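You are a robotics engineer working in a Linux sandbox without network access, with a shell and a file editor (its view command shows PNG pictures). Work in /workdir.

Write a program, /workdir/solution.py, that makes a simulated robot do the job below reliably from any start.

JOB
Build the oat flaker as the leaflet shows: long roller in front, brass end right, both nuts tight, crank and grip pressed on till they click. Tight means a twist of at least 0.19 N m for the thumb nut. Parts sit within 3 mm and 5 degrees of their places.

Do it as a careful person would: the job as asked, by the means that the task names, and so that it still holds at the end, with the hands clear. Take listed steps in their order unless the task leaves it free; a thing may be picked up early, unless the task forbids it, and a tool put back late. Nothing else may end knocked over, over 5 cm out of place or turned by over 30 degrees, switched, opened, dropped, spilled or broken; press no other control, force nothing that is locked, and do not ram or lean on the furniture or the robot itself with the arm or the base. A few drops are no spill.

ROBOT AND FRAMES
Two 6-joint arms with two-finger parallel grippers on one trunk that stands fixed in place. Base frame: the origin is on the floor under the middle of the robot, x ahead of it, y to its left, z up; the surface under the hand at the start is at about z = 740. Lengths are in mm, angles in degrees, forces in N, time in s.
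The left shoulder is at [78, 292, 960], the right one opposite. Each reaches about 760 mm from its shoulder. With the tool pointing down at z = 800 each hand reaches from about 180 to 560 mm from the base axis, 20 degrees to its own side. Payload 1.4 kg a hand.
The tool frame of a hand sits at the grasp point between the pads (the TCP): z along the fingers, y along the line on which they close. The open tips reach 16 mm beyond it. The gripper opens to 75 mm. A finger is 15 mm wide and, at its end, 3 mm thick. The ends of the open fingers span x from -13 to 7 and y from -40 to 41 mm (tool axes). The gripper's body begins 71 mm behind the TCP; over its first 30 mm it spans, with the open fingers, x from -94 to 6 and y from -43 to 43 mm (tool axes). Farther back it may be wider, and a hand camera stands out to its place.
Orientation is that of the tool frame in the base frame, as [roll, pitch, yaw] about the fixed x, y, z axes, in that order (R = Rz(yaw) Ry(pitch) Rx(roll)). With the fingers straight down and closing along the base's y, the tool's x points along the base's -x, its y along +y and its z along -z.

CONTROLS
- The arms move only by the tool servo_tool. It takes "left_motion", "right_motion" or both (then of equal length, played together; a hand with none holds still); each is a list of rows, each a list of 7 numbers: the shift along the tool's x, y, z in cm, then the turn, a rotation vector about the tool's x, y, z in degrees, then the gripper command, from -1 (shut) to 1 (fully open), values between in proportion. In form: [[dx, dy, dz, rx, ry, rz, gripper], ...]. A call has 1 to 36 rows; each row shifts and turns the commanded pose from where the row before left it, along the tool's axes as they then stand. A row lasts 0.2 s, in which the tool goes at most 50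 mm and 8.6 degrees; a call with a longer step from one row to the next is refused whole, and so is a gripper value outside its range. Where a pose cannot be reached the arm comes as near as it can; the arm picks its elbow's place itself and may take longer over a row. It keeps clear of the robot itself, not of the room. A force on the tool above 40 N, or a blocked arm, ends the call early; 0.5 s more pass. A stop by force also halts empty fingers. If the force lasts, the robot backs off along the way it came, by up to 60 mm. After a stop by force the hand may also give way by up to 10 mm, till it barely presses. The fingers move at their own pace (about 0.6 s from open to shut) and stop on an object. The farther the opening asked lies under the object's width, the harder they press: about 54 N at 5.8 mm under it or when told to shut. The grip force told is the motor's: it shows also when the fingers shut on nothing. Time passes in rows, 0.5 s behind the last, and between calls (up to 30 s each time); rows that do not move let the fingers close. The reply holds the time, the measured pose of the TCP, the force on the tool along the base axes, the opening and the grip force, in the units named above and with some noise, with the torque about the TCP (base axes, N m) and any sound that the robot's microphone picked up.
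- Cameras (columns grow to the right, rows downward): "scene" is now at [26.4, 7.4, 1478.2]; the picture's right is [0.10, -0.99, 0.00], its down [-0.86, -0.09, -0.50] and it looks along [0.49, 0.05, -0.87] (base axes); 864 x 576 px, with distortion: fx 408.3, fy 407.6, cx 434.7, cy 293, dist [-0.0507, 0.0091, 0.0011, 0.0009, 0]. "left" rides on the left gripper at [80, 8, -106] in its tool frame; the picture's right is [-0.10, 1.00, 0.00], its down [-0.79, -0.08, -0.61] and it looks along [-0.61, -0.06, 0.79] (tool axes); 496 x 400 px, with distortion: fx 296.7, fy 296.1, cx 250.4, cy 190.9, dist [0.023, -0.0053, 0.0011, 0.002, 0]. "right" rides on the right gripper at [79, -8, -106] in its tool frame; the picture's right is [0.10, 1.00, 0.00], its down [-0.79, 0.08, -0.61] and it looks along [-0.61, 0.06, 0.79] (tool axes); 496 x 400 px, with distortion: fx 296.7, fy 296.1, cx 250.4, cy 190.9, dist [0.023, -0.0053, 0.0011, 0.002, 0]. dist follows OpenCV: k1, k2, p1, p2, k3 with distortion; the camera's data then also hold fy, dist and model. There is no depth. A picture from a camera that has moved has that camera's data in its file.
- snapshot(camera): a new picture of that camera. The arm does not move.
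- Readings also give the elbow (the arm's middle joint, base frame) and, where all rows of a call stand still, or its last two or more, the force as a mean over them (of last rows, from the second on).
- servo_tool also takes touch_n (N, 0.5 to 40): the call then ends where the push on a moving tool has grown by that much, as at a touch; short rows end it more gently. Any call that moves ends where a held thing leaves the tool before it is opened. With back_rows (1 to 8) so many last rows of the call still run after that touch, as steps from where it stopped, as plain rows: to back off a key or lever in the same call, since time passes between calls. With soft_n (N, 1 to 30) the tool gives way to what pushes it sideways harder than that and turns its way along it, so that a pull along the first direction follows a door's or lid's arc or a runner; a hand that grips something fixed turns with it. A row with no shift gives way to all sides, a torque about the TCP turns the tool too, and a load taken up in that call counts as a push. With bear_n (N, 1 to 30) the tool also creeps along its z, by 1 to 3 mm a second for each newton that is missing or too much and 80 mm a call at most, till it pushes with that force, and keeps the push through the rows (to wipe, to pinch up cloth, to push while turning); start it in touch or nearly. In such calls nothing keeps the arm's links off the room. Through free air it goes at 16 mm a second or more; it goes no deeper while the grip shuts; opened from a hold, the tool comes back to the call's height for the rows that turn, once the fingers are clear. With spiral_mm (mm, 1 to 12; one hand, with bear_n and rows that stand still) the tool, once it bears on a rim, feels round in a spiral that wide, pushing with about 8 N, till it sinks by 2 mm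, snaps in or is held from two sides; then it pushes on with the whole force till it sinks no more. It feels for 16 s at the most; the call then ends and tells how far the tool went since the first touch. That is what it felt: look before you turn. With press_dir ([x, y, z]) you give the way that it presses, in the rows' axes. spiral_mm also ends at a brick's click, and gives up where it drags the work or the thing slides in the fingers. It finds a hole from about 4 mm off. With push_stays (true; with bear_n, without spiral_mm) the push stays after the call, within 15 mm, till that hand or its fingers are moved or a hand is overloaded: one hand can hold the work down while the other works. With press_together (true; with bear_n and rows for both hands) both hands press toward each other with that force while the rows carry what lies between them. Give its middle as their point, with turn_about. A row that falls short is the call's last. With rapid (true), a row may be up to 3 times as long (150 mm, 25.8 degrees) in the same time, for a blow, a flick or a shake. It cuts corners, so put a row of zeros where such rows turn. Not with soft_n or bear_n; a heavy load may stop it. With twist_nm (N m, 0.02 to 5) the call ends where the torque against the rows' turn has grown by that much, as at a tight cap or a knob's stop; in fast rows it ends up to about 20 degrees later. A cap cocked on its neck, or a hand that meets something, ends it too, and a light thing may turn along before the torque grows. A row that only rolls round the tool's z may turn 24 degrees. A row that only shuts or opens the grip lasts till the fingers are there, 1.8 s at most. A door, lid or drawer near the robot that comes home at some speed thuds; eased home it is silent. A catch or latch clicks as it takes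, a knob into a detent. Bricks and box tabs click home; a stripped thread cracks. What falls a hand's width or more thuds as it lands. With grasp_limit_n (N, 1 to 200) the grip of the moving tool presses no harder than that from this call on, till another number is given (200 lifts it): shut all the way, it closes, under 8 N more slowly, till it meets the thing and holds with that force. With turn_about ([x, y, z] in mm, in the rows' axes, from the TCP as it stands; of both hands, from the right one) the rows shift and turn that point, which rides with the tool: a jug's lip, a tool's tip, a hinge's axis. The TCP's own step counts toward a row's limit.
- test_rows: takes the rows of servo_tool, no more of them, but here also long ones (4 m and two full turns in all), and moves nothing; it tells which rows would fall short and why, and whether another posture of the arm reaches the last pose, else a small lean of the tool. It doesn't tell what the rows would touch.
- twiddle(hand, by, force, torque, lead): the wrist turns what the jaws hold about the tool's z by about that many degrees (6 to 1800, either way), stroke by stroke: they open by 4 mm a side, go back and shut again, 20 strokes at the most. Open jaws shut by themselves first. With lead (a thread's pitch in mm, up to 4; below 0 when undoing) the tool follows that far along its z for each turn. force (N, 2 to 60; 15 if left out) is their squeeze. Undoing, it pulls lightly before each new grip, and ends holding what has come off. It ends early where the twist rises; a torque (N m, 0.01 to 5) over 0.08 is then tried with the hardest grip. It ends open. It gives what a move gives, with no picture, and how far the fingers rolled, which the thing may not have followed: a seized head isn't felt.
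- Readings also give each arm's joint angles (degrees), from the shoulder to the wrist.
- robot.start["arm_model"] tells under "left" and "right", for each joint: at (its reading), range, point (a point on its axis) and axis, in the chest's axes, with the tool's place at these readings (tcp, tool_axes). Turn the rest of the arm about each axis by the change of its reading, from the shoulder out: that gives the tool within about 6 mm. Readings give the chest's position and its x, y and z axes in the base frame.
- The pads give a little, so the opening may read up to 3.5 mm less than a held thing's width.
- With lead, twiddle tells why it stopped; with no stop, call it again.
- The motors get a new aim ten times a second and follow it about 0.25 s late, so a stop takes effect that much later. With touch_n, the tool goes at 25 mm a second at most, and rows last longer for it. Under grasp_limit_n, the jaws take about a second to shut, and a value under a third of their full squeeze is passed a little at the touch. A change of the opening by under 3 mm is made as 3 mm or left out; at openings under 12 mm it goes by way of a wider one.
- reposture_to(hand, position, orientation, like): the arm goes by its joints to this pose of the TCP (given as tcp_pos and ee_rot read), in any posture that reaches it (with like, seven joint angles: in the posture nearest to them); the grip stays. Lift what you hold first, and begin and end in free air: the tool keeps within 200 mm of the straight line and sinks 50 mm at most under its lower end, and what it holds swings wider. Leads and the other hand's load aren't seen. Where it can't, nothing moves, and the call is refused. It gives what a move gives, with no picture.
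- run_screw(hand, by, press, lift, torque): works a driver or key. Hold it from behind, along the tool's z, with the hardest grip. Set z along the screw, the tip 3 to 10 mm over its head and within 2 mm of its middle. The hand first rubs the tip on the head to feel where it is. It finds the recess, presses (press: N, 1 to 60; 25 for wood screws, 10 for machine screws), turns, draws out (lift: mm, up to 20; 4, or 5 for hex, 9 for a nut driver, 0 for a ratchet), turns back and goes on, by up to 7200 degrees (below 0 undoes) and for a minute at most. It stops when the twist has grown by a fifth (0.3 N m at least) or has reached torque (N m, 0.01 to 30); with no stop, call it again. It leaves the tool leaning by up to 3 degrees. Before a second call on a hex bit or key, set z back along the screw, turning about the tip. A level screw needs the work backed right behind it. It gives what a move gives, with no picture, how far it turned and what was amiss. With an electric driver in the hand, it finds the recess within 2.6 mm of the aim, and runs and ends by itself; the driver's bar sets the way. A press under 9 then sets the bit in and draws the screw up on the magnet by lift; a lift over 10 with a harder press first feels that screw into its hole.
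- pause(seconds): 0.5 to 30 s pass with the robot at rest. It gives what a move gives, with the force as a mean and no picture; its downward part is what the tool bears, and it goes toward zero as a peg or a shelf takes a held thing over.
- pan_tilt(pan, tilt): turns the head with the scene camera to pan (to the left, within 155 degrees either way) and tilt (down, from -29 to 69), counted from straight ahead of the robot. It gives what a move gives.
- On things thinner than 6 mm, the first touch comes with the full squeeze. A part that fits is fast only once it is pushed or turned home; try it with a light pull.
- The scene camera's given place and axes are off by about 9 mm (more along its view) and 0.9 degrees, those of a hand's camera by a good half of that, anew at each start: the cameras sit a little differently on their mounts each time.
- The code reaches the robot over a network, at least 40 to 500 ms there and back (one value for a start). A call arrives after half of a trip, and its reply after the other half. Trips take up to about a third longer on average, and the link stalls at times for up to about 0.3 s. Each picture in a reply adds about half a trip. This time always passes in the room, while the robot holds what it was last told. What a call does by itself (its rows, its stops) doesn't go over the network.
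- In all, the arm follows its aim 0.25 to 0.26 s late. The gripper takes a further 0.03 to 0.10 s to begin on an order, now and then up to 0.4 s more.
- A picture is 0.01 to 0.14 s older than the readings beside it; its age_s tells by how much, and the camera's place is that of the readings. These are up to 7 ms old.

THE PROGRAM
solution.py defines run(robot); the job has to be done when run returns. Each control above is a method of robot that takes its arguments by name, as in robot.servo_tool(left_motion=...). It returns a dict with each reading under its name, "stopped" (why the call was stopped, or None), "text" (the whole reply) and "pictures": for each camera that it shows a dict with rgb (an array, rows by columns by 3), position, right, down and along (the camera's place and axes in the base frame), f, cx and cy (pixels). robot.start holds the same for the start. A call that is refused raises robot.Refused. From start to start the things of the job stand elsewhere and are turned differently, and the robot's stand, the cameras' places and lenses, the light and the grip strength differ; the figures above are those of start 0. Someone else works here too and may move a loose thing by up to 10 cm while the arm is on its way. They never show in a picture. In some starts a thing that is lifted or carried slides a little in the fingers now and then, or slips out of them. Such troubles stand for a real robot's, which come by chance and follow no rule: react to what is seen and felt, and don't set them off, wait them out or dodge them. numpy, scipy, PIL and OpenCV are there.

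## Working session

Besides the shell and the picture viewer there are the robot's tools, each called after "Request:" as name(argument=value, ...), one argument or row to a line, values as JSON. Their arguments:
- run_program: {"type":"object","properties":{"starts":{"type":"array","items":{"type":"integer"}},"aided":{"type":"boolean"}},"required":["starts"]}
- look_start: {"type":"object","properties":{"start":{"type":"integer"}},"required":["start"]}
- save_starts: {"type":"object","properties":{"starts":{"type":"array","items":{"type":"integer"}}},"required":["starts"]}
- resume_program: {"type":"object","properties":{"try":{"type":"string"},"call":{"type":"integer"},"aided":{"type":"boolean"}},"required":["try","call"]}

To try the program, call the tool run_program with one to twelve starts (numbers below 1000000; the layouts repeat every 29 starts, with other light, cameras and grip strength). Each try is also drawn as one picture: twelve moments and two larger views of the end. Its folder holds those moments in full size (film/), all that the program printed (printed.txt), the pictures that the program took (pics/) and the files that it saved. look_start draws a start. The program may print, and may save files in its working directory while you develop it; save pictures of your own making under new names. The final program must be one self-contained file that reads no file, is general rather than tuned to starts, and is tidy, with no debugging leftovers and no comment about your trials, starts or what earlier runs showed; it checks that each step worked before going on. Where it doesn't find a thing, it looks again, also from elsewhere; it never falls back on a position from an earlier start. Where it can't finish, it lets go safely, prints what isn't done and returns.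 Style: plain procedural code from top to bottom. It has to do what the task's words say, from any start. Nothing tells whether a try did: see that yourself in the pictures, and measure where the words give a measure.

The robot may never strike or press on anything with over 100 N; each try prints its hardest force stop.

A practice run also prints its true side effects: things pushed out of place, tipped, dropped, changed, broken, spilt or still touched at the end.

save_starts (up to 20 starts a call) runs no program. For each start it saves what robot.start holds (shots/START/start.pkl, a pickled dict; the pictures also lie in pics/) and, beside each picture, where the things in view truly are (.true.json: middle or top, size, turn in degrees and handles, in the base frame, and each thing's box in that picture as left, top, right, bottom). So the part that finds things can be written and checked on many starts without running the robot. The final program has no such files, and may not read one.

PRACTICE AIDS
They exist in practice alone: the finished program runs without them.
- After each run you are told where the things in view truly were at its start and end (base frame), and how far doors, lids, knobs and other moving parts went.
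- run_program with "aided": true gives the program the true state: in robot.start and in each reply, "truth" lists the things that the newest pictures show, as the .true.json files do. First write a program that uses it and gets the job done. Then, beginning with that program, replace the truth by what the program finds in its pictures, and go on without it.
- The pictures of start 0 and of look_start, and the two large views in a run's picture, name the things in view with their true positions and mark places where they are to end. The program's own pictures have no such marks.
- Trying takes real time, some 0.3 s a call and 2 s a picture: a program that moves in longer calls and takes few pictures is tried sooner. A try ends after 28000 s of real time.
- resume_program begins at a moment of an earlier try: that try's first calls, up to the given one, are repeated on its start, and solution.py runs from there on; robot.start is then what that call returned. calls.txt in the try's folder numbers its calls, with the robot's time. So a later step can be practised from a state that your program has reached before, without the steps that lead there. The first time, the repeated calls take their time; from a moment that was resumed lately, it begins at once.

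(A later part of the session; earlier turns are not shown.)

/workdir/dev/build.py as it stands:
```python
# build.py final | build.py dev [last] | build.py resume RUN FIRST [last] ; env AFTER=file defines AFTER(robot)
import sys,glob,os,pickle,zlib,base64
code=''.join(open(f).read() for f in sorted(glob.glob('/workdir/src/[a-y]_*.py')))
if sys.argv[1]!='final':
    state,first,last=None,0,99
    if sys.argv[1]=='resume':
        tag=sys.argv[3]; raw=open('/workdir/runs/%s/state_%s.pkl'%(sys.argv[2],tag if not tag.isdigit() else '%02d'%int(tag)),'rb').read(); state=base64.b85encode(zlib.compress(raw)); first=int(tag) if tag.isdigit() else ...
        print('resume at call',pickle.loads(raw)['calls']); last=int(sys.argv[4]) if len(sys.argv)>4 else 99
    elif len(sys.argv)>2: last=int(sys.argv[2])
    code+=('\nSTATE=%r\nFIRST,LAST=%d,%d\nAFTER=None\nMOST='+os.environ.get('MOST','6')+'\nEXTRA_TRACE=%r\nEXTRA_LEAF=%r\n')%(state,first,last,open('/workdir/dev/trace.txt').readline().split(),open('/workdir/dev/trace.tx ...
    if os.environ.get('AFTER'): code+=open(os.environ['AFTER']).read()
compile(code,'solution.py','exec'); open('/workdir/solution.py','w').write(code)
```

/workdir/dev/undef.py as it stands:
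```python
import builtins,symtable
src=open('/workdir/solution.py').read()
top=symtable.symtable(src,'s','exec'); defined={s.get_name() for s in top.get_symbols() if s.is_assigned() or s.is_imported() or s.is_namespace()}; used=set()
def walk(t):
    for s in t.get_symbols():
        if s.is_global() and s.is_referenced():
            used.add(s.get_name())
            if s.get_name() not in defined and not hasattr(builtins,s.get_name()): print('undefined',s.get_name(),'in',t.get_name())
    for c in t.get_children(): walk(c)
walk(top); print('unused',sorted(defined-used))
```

```bash
cd /workdir && cat src/l_job.py; cat dev/wrap.py; cat dev/trace.txt
```

```text
# ------------------------------------------------------------------ the steps of the leaflet

NUT_OPENING = 36.0
NUT_TORQUE = 0.33
NUT_CLUTCH = 15.0
GRIP_SEAT = shift(10.2, 0, -62.7)
CRANK_ROOM = hull_of([box((88, 290), (-70, 35), (0, 60))], 8.0)
FINGERTIPS = np.array([(x, y, 16.0) for x in (-5, 6.3) for y in (-3, 3)])


def mount(robot, kind, host, seat, gates):
    """Fetches a part and sets it down into its seat on the host."""
    fit = fetch_for(robot, kind, host, seat, gates)
    insert(robot, fit)
    let_go(robot, fit)
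    check_seated(robot, fit["hand"], fit["name"], seat, Z)


def mount_bearing(robot, side, back):
    cheek = min((name for name in things if things[name]["kind"] == "cheek"), key=lambda name: -side * things[name]["local"][0, 3])
    mount(robot, "bearing", cheek, shift(0, 18.6 * back * np.sign(things[cheek]["local"][1, 1]), 75.4), [30])


def nut_stroke(name, seat):
    """The hand that can turn a nut farthest in one go, and the tool's poses on the base for that stroke."""
    strokes = []
    for hand, tilt in itertools.product(HANDS, (0, 8, 15)):
        world = surroundings(hand, (name,), PARKED[OTHER[hand]])
        grasps = sorted((seat @ shift(z=11) @ turn(2, angle) @ DOWN @ turn(1, -tilt) @ shift(0.5, 0, -11) for angle in range(0, 360, 6)),
                        key=lambda grasp: joints_for(hand, where("base") @ grasp)[5])

        def is_good(grasp):
            T = where("base") @ grasp
            return min(slack(hand, T), slack(hand, shift(z=22) @ T) + 2) > 4 and room(robot_shapes(hand, T, NUT_OPENING), world, 2) >= 2

        runs = [list(run) for good, run in itertools.groupby(grasps, is_good) if good]
        strokes += [(len(run) - tilt / 4, hand, run) for run in runs if len(run) > 4]
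    if not strokes:
        raise Mishap("there is no room to turn the %s" % name)
    return max(strokes, key=lambda stroke: stroke[0])[1:]


def twist_felt(hand):
    return arms[hand]["torque"] @ Z


def tighten(robot, hand, end):
    """Twists a firmly held nut ever harder, going no farther than the tool pose `end`. Returns whether it bore the twist that is wanted."""
    felt = []
    for torque in range(650, 1400, 60):
        T = where(hand)
        play_joints(robot, {hand: [bearing_on(hand, T, T[:3, 3], 0 * Z, -torque * Z)] * 5})
        felt = felt[-2:] + [twist_felt(hand)]
        log("TIGHTEN", torque, "%.2f" % twist_felt(hand), tw(inv(T) @ where(hand)), arms[hand]["force"], arms[hand]["width"])
        if len(felt) == 3 and not NUT_TORQUE / 2 < np.mean(felt) < NUT_TORQUE or gap(where(hand), end)[1] < 10:
            break
    relax(robot, hand)
    return sum(felt) / 3 >= NUT_TORQUE


def run_down(robot, name, seat):
    """Screws a nut down, stroke by stroke, in a light grip that slips when the nut is home, and then tightens it.
    Returns the hand."""
    hand, grasps = nut_stroke(name, seat)
    hold, home = dict(hand=hand, opening=NUT_OPENING, way=22 * Z), False
    log("STROKE", hand, len(grasps) * 6)
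    reach_for(robot, name, hold, inv(things[name]["local"]) @ grasps[0])
    for _ in range(10 + 900 // len(grasps)):
        poses = [where("base") @ grasp for grasp in grasps]
        set_opening(robot, hand, 0, 200 if home else NUT_CLUTCH)
        if not 20 < arms[hand]["width"] < 27:
            raise Mishap("the fingers missed the %s" % name)
        if not home:
            play_joints(robot, {hand: [bearing_on(hand, T, T[:3, 3], -1.5 * Z) for T in poses]})
        elif tighten(robot, hand, poses[-1]):
            draw_back(robot, hold)
            return hand
        felt = twist_felt(hand)
        log("TURNED", "%.2f" % felt, tw(inv(poses[-1]) @ where(hand)), arms[hand]["force"], arms[hand]["width"])
        set_opening(robot, hand, NUT_OPENING)
        reached = np.argmin([gap(T, where(hand))[1] for T in poses])
        play_joints(robot, {hand: [joint_aim(hand, T) for T in poses[reached::-1]]})
        view = look(robot, hand)
        track_loose(view, "base")
        track(view, name, name, spread((0.1, 0.1, 0.7), 0.1), EYE)
        home = not home and (felt > 0.15 or things[name]["local"][2, 3] < seat[2, 3] - 0.3)
        log("NUT", tw(inv(seat) @ things[name]["local"]))
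        settle(robot, hand, where("base") @ grasps[0], 1.5, 1.5)
    raise Mishap("the %s would not go tight" % name)


def screw_nut(robot, side):
    """Sets a nut on its rod and turns it down till it is tight."""
    seat = shift(45 * side, 0, 137.9)
    if not things[spare("nut")[0]]["parent"]:
        fit = fetch_for(robot, "nut", "base", seat, [10.1], home=6.5)
        insert(robot, fit)
        let_go(robot, fit)
    name = spare("nut")[0]
    spot_on(robot, nearest_hand(middle_of(name)), name, [shift(z=height) @ seat for height in (5, 2, 8)], spread((0.7, 0.7, 1.5), 1.5))
    check_seated(robot, run_down(robot, name, seat), name, seat, Z)


def find_swing(robot):
    """Looks how far the crank has swung about its shaft. Returns the picture."""
    hub = shift(*things["crank"]["local"][:3, 3] * X)
    for far, aside in ((240, 35), (280, 10), (240, 60)):
        view = look_at(robot, "right", apply(where("base"), (105, -5, 75)), far, aside)
        track_loose(view, "base")
        if find_among(view, "crank", "long", [hub @ turn(0, angle) for angle in (0, 15, 30, 45, 60, 75, 90, 105, -15, -30)],
                      spread((2, 0.4, 0.4), (6, 1.5, 1.5))):
            log("SWING", tw(inv(where("base")) @ where("crank")), "on long", tw(things["crank"]["local"]))
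            return view
    if not things["crank"]["placed"]:
        lose("crank")
    raise Mishap("the crank is not to be seen on its shaft")


def press_pose(hand, name, point, way):
    """The pose in which shut fingertips lie on a point of a part, to push it along a way with the least strain on the wrist."""
    poses = np.array([frame(point, np.cross(Y + Z, way), way) @ turn(1, dip) @ turn(0, swing) @ turn(2, roll)
                      for dip in range(-40, 41, 8) for swing in range(-40, 41, 8) for roll in range(0, 360, 20)])
    for T in poses:
        ahead = FINGERTIPS @ (way @ T[:3, :3])
        T[:3, 3] -= T[:3, :3] @ FINGERTIPS[ahead > ahead.max() - 0.5].mean(0)
    strain = [np.linalg.norm(lead_for(hand, T, point, way)[3:]) for T in poses]
    cost = pose_cost(hand, poses, 0, (-30 * way, 8 * way)) + 4 * np.array(strain) + 4 * (1 - poses[:, :3, 2] @ way)
    worlds = [surroundings(hand, skip, PARKED[OTHER[hand]]) for skip in ((), (name, things[name]["parent"]))]
    for k, in ranked(cost, 500):
        if all(room(robot_shapes(hand, shift(*way * ahead) @ poses[k], 0), worlds[int(ahead > 0)], 4) >= 4 for ahead in (-30, -12, 1)):
            return poses[k]
    raise Mishap("there is no room to press on the %s" % name)


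def touch(robot, hand, name, point, way):
    """Lays shut fingertips on a point of a part. Returns the tool's pose and that point, as they are then known."""
    grasp, point = inv(where(name)) @ press_pose(hand, name, point, way), apply(inv(where(name)), point)
    travel(robot, hand, shift(*-30 * way) @ where(name) @ grasp, 0)
    arms[hand]["hold"] = dict(opening=0)
    for before in (14, 7):
        track_loose(look(robot, hand), "base")
        settle(robot, hand, shift(*-before * way) @ where(name) @ grasp)
    glide(robot, hand, shift(*way) @ where(name) @ grasp, 2)
    return where(name) @ grasp, apply(where(name), point)


def press_home(robot, name, end):
    """Holds the work down with the left hand and presses on the end of a part with the right, ever harder, till it clicks."""
    down, along = where("base")[:3, :3] @ (0.34, 0, -0.94), -where("base")[:3, 0]
    rest, spot = touch(robot, "left", "deck", apply(where("base"), (-25, -38, 137.9)), down)
    T, point = touch(robot, "right", name, apply(where(name), end * X), along)
    play_joints(robot, {"left": [bearing_on("left", rest, spot, force * down) for force in range(3, 25, 3)]})
    log("BRACED", arms["left"]["force"], tw(inv(rest) @ where("left")), "tool", inv(where("base"))[:3, :3] @ T[:3, 2] * 10)
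    for force in range(4, 42, 3):
        if belief["clicked"] or -arms["right"]["force"] @ along > 34 or (where("right") - T)[:3, 3] @ along > 14:
            break
        play_joints(robot, {"right": [bearing_on("right", T, point, (force - less) * along) for less in (2, 1, 0, 0)]})
        log("PRESS", force, inv(where("base"))[:3, :3] @ (where("right") - T)[:3, 3], tw(inv(T) @ where("right"))[3:],
            inv(where("base"))[:3, :3] @ arms["right"]["force"], "left", arms["left"]["force"], belief["clicked"])
    for hand in HANDS[::-1]:
        relax(robot, hand)
        glide(robot, hand, arms[hand]["exit"], 6)
    loosen("long", spread((1, 0.1, 0.1), 0.1))
    track_loose(look(robot, "right"), "base", 2)
    park(robot, "left")


def click_on(robot, name, end):
    """Sees to it that a part that is on its pin has clicked home."""
    for _ in range(3):
        view = find_swing(robot)
        if name == "grip" and not find_among(view, name, "crank", [shift(out) @ GRIP_SEAT for out in (2, 0, 5, 10)], spread((2, 0.4, 0.4), 1.5)):
            lose(name)
            raise Mishap("the grip is not to be seen on its pin")
        if belief["clicked"]:
            return
        press_home(robot, name, end)
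    raise Mishap("the %s did not click" % name)


def slip_on(robot, name, host, seat, gate, **wishes):
    """Fetches a part and slips it onto its pin as far as it goes lightly."""
    fit = fetch_for(robot, name, host, seat, [gate], X, 3.0, **wishes)
    belief["clicked"] = False
    insert(robot, fit)
    let_go(robot, fit)


def mount_crank(robot):
    if not things["crank"]["parent"]:
        clear(robot, CRANK_ROOM, where("base"), "crank")
        regauge("long", nearest_alike(PARTS["long"], where("long"), where("base")))
        loosen("long", spread((1.2, 0.1, 0.1), 0.1))
        slip_on(robot, "crank", "long", shift(86), 12, likes=np.array([turn(0, angle) for angle in range(0, 91, 15)]))
    click_on(robot, "crank", 15.4)
    things["crank"]["placed"] = True


def mount_grip(robot):
    if not things["grip"]["parent"]:
        slip_on(robot, "grip", "crank", GRIP_SEAT, 17.6)
    click_on(robot, "grip", 47)
    check_seated(robot, "right", "grip", GRIP_SEAT, X)


def start_box(robot, seat, short):
    """Sets the box between the cheeks as far as a hand that holds its front wall can go under the deck.
    The hand's camera then looks past the work, so it is first turned toward it."""
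    seat = shift(y=-short) @ seat
    fit = dict(fetch_for(robot, "box", "base", shift(z=6) @ seat, [106 - short, 7], -Y), leeway=14.0, push=2.0)
    hand = fit["hand"]
    T, world = tool_over(fit, 126 - short), surroundings(hand)
    turned = [T @ upright(T, 0 * Z) @ turn(2, angle) @ inv(upright(T, 0 * Z)) for angle in range(-30, 31, 6)]
    turned = [U for U in turned if slack(hand, U) > 1 and room(load_of(hand, U) + robot_shapes(hand, U, 4), world, 7) >= 7]
    travel(robot, hand, max(turned, key=lambda U: (U @ MOUNT[hand])[:3, 2] @ inward(fit), default=T))
    for _ in range(2):
        inspect(robot, fit)
    insert(robot, fit)
    if arms[hand]["holds"]:
        inspect(robot, fit)
        fit["local"] = shift(y=1.0, z=-1) @ seat
        glide(robot, hand, tool_over(fit, 0), 1.5)
    let_go(robot, fit)
    spot_on(robot, hand, "box", [seat], spread((0.7, 4, 0.3), (0.3, 0.3, 1)))


def slide_box(robot):
    """Starts the box from the front and pushes it to the stop bar with a fingertip on its knob."""
    seat = shift(0, 0.9, 18.7)
    if not things["box"]["parent"]:
        start_box(robot, seat, 59.5)
    hand, way, short = nearest_hand(middle_of("base")), where("base")[:3, 1], seat[1, 3] - things["box"]["local"][1, 3]

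    def tool(left):
        tip = frame(apply(where("base") @ seat, (0, -70.5 - left, 26)), np.cross(Z, way), way)
        return tip @ turn(1, 50 + 0.3 * left) @ turn(2, 90 * SIDE[hand]) @ shift(-0.6, 0, -16)

    park(robot, OTHER[hand])
    travel(robot, hand, tool(short + 18), 0)
    arms[hand]["hold"] = dict(opening=0)
    track_loose(look(robot, hand), "base")
    settle(robot, hand, tool(short + 8))
    rows = [joint_aim(hand, tool(left)) for left in np.arange(short + 5, -2, -3)]
    push = lead_for(hand, tool(0), tool(0)[:3, 3], 2.5 * way)
    play_joints(robot, {hand: rows + [rows[-1] + share * push for share in (0.3, 0.6, 1, 1, 0.5, 0)]})
    put("box", "base", shift(y=min(0, (where(hand) - tool(0))[:3, 3] @ way)) @ seat, spread(1, 0.5))
    glide(robot, hand, tool(25), 6)
    glide(robot, hand, shift(z=50) @ tool(70), 12)
    arms[hand]["exit"] = None
    check_seated(robot, hand, "box", seat, -Y)


STEPS = ([("base", place_base)]
         + [("cheek", mount, "cheek", "base", shift(45 * side, 0, 13.2), [136, 5.5]) for side in BOTH]
         + [("bearing", mount_bearing, side, back) for back in (1, -1) for side in BOTH]
         + [("short roller", mount, "short", "base", shift(0, 18.6, 100.2), [36, 22]),
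            ("long roller", mount, "long", "base", shift(0, -18.6, 100.2), [36, 22])]
         + [("keeper", mount, "keeper", "base", shift(45 * side, 0, 105.2), [31, 13.3]) for side in BOTH]
         + [("deck", mount, "deck", "base", shift(0, 0, 130.2), [20.6])]
         + [("nut", screw_nut, side) for side in BOTH]
         + [("crank", mount_crank), ("grip", mount_grip),
            ("hopper", mount, "hopper", "deck", shift(z=1.2), [6.5]),
            ("lid", mount, "lid", "hopper", shift(z=80.5), [7.5]), ("box", slide_box)])


def attempt(robot, label, step, *details):
    """Does a step, starting it anew after a mishap. Returns whether it got done."""
    for _ in range(14):
        try:
            recover(robot)
            step(robot, *details)
            return True
        except (Mishap, robot.Refused) as trouble:
            print("%s: %s" % (label, trouble))
    return False


def withdraw(robot):
    for hand in HANDS:
        park(robot, hand, 75)


def do_step(robot, step, *details):
    refresh(robot)
    step(robot, *details)


def run(robot):
    begin(robot)
    left = list(STEPS)
    if attempt(robot, "finding the parts", survey):
        while left and attempt(robot, left[0][0], do_step, *left[0][1:]):
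            left.pop(0)
    attempt(robot, "drawing back", withdraw)
    print("not done: " + ", ".join(step[0] for step in left) if left else "done")


# ================= dev wrapper (not part of the final program)
import pickle, time, traceback, base64, zlib, os
np.set_printoptions(precision=1, suppress=True, linewidth=250)
DEV = dict(depth=0, calls=0, view=None, t=0.0, f=None, truth=None)
def log(*a):
    if DEV["f"] is None: DEV["f"] = open("log.txt", "w")
    print("%4d %5.0f %s%s" % (DEV["calls"], DEV["t"], " " * DEV["depth"], " ".join(map(str, a))), file=DEV["f"], flush=True)
def tw(T):
    d = untwist(T); return np.r_[d[:3], np.degrees(d[3:])]
def flush_view():
    v = DEV["view"]
    if v is None: return
    DEV["view"] = None
    try:
        back = inv(camera_of(v))
        rec = dict(call=v["call"], snap=DEV["snaps"], rides=v["rides"], mount=v["mount"], cam=camera_of(v), truth=v["truth"], lens={k: v[k] for k in ("f", "fy", "cx", "cy", "dist")},
                   things={n: (t["kind"], back @ where(n), t["parent"]) for n, t in things.items() if t["found"]},
                   width={h: arms[h]["width"] for h in HANDS}, tool={h: where(h) for h in HANDS}, reading={h: arms[h]["reading"] for h in HANDS})
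        with open("looks.pkl", "ab") as f: pickle.dump(rec, f)
    except Exception: traceback.print_exc()
class Spy:
    def __init__(s, r): s.r = r; s.start = r.start; s.Refused = r.Refused
    def __getattr__(s, k):
        f = getattr(s.r, k)
        def g(**kw):
            flush_view()
            out = f(**kw); DEV["calls"] += 1; DEV["snaps"] = DEV.get("snaps", 0) + (k == "snapshot"); DEV["t"] = out.get("time_s", DEV["t"]); DEV["truth"] = out.get("truth")
            if k not in ("snapshot", "servo_tool") or out.get("stopped") or "out of reach" in out["text"] or out.get("heard"):
                log("CALL", k, {a: b for a, b in kw.items() if "motion" not in a}, "|", " ".join(l for l in out["text"].split("\n") if not l.startswith(("left_", "right_", "chest", "head", "time_s")))[:700])
            if k != "snapshot":
                with open("calls.pkl", "ab") as f2: pickle.dump((DEV["calls"], k, kw, {a: b for a, b in out.items() if a not in ("pictures", "truth")}, {h: arms[h]["aim"] for h in arms}), f2)
            return out
        return g
def short(a):
    if isinstance(a, Spy): return ""
    if isinstance(a, dict) and "rgb" in a: return ""
    if isinstance(a, dict) and "side" in a: return "[%s side%d h%d]" % (a["hand"], a["side"], a["height"])
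    if isinstance(a, dict) and "opening" in a: return "[%s g%d open%.0f cost%.1f way%s]" % (a["hand"], a.get("g", -1), a["opening"], a.get("cost", 0), np.round(a["way"]))
    if isinstance(a, dict) and "host" in a: return "<%s>" % a["name"]
    if isinstance(a, dict) and "merit" in a: return "q%.2f c%.2f m%.2f" % (a["quality"], a.get("colour", 0), a["merit"])
    if isinstance(a, dict): return str({k: round(float(v), 2) for k, v in a.items()}) if all(np.isscalar(v) and not isinstance(v, str) for v in a.values()) else "{..}"
    if isinstance(a, np.ndarray) and a.ndim == 1 and a.size > 3: return "%.0f..%.0f" % (a[0], a[-1])
    if isinstance(a, list) and len(a) > 6 and np.isscalar(a[0]): return "%.0f*%d" % (a[0], len(a))
    if isinstance(a, np.ndarray): return str(np.round(a[:3, 3])) if a.shape == (4, 4) else str(np.round(a)) if a.size < 4 else ""
    if isinstance(a, (list, tuple, set)): return "(" + ",".join(short(x) for x in list(a)[:4]) + ")"
    return "%.1f" % a if isinstance(a, float) else str(a)
def fit_state(fit):
    T = inv(where(fit["host"]) @ fit["local"]) @ where(fit["name"]); R = fit["local"][:3, :3]; d = tw(T); a = arms[fit["hand"]]
    return "off %s rot %s F %s" % (R @ d[:3], R @ d[3:], np.round(a["force"]))
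def trace(name, enter=True):
    f = globals().get(name)
    if f is None: return
    def g(*a, **kw):
        t0 = time.process_time(); args = " ".join(filter(None, map(short, a)))
        if enter: log(name, args); DEV["depth"] += 1
        try: out = f(*a, **kw)
        finally: DEV["depth"] -= enter
        dt = time.process_time() - t0
        fit = [x for x in a if isinstance(x, dict) and "host" in x and things[x["name"]]["parent"] in HANDS]
        if not enter or out is not None or fit: log(name, args if not enter else "", "->", short(out) if out is not None else "", fit_state(fit[0]) if fit else "", "(%.0fs)" % dt if dt > 2 else "")
        return out
    globals()[name] = g
for _n in "survey refresh hunt take set_down move_aside fetch insert let_go check_seated".split() + EXTRA_TRACE: trace(_n)
for _n in "search travel push inspect common_grasp stopover set_opening".split() + EXTRA_LEAF: trace(_n, False)
_look, _track, _confirm = look, track, confirm
def look(robot, camera):
    v = _look(robot, camera); v["call"] = DEV["calls"]; v["truth"] = DEV["truth"]; DEV["view"] = v; return v
def track(view, name, mover, *a, **kw):
    b = inv(camera_of(view)) @ where(name); out = _track(view, name, mover, *a, **kw)
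    log("track", name, out, " ".join(DEV.get("j", [])[-2:]), "moved", tw(inv(b) @ inv(camera_of(view)) @ where(name))); return out
_judged = judged
def judged(*a, **kw):
    f = _judged(*a, **kw); DEV["j"] = DEV.get("j", [])[-1:] + ["m%.2f/q%.2f/L%d/s%.0f" % (f["merit"], f["quality"], f["length"], f.get("strain", 0))]; return f
def confirm(view, names, *a, **kw):
    out = _confirm(view, names, *a, **kw)
    if out: log("confirm", " ".join("%s:%.2f" % (n.replace(" ", ""), m) for n, m in out.items()))
    return out
def after_tight(robot, hand): pass
def save_state(tag):
    pickle.dump(dict(arms=arms, things=things, belief=belief, calls=DEV["calls"]), open("state_%s.pkl" % tag, "wb"))
def load_state(robot):
    s = pickle.loads(zlib.decompress(base64.b85decode(STATE)))
    arms.update(s["arms"]); things.update(s["things"]); belief.update(s["belief"]); DEV["calls"] = s["calls"]; belief.setdefault("clicked", False)
    for a in arms.values(): a.setdefault("exit", None); a.setdefault("trail", np.zeros(6))
    for t in things.values(): t.setdefault("vouched", False)
_run, _begin, _survey = run, begin, survey
def _marked(k, step):
    def g(robot, *a):
        if not FIRST <= k <= LAST: return
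        log("==== STEP", k, STEPS[k][0]); t0 = time.time()
        try: step(robot, *a)
        except Exception as e:
            if not isinstance(e, (Mishap, robot.Refused)): log(traceback.format_exc()); print(traceback.format_exc()[-300:])
            log("MISHAP", e); DEV["mis", k] = DEV.get(("mis", k), 0) + 1
            if DEV["mis", k] > (int(MOST) if "did not click" not in str(e) else 0):
                raise RuntimeError("too many mishaps: %s" % e)
            raise Mishap(str(e))
        log("==== DONE", k, "%.0fs" % (time.time() - t0)); save_state("%02d" % (k + 1)); DEV["done"] = k
    return g
def run(robot):
    global begin, survey, STEPS
    robot = Spy(robot); t0 = time.time()
    if STATE: begin, survey = load_state, lambda robot: None
    else:
        def survey(robot): _survey(robot); save_state("00")
    ALL = [(s[0], _marked(k, s[1]), *s[2:]) for k, s in enumerate(STEPS)]
    names = STEPS
    class Part(list):
        def __iter__(s): return iter(ALL[FIRST:LAST + 1])
    STEPS = Part(names)
    try: (AFTER or _run)(robot)
    except Exception:
        log(traceback.format_exc()); print(traceback.format_exc()[-500:])
    flush_view(); save_state("end")
    print("last step done", DEV.get("done"), "calls", DEV["calls"], "real %.0f cpu %.0f sim %.0f" % (time.time() - t0, time.process_time(), DEV["t"]))
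spot_on look_at slide_base recover put_away slide_in slide_on line_up slip_on find_swing start_box clear reach_for run_down press_home touch uncover is_in_place examine hand_over haul
tie_in plan_slide lead find_among meeting
```

```bash
cd /workdir && export OMP_NUM_THREADS=1 OPENBLAS_NUM_THREADS=1 && rm -rf /tmp/src_025 && cp -r src /tmp/src_025 && MOST=8 python3 dev/build.py dev && python3 dev/undef.py; wc solution.py; df -h /workdir | tail -1
```

```text
unused ['_begin', 'after_tight', 'finger_shape', 'mount_bearing', 'os', 'screw_nut']
  2765  18086 138194 solution.py
/dev/vda        252G  9.8G   72G  13% /
```

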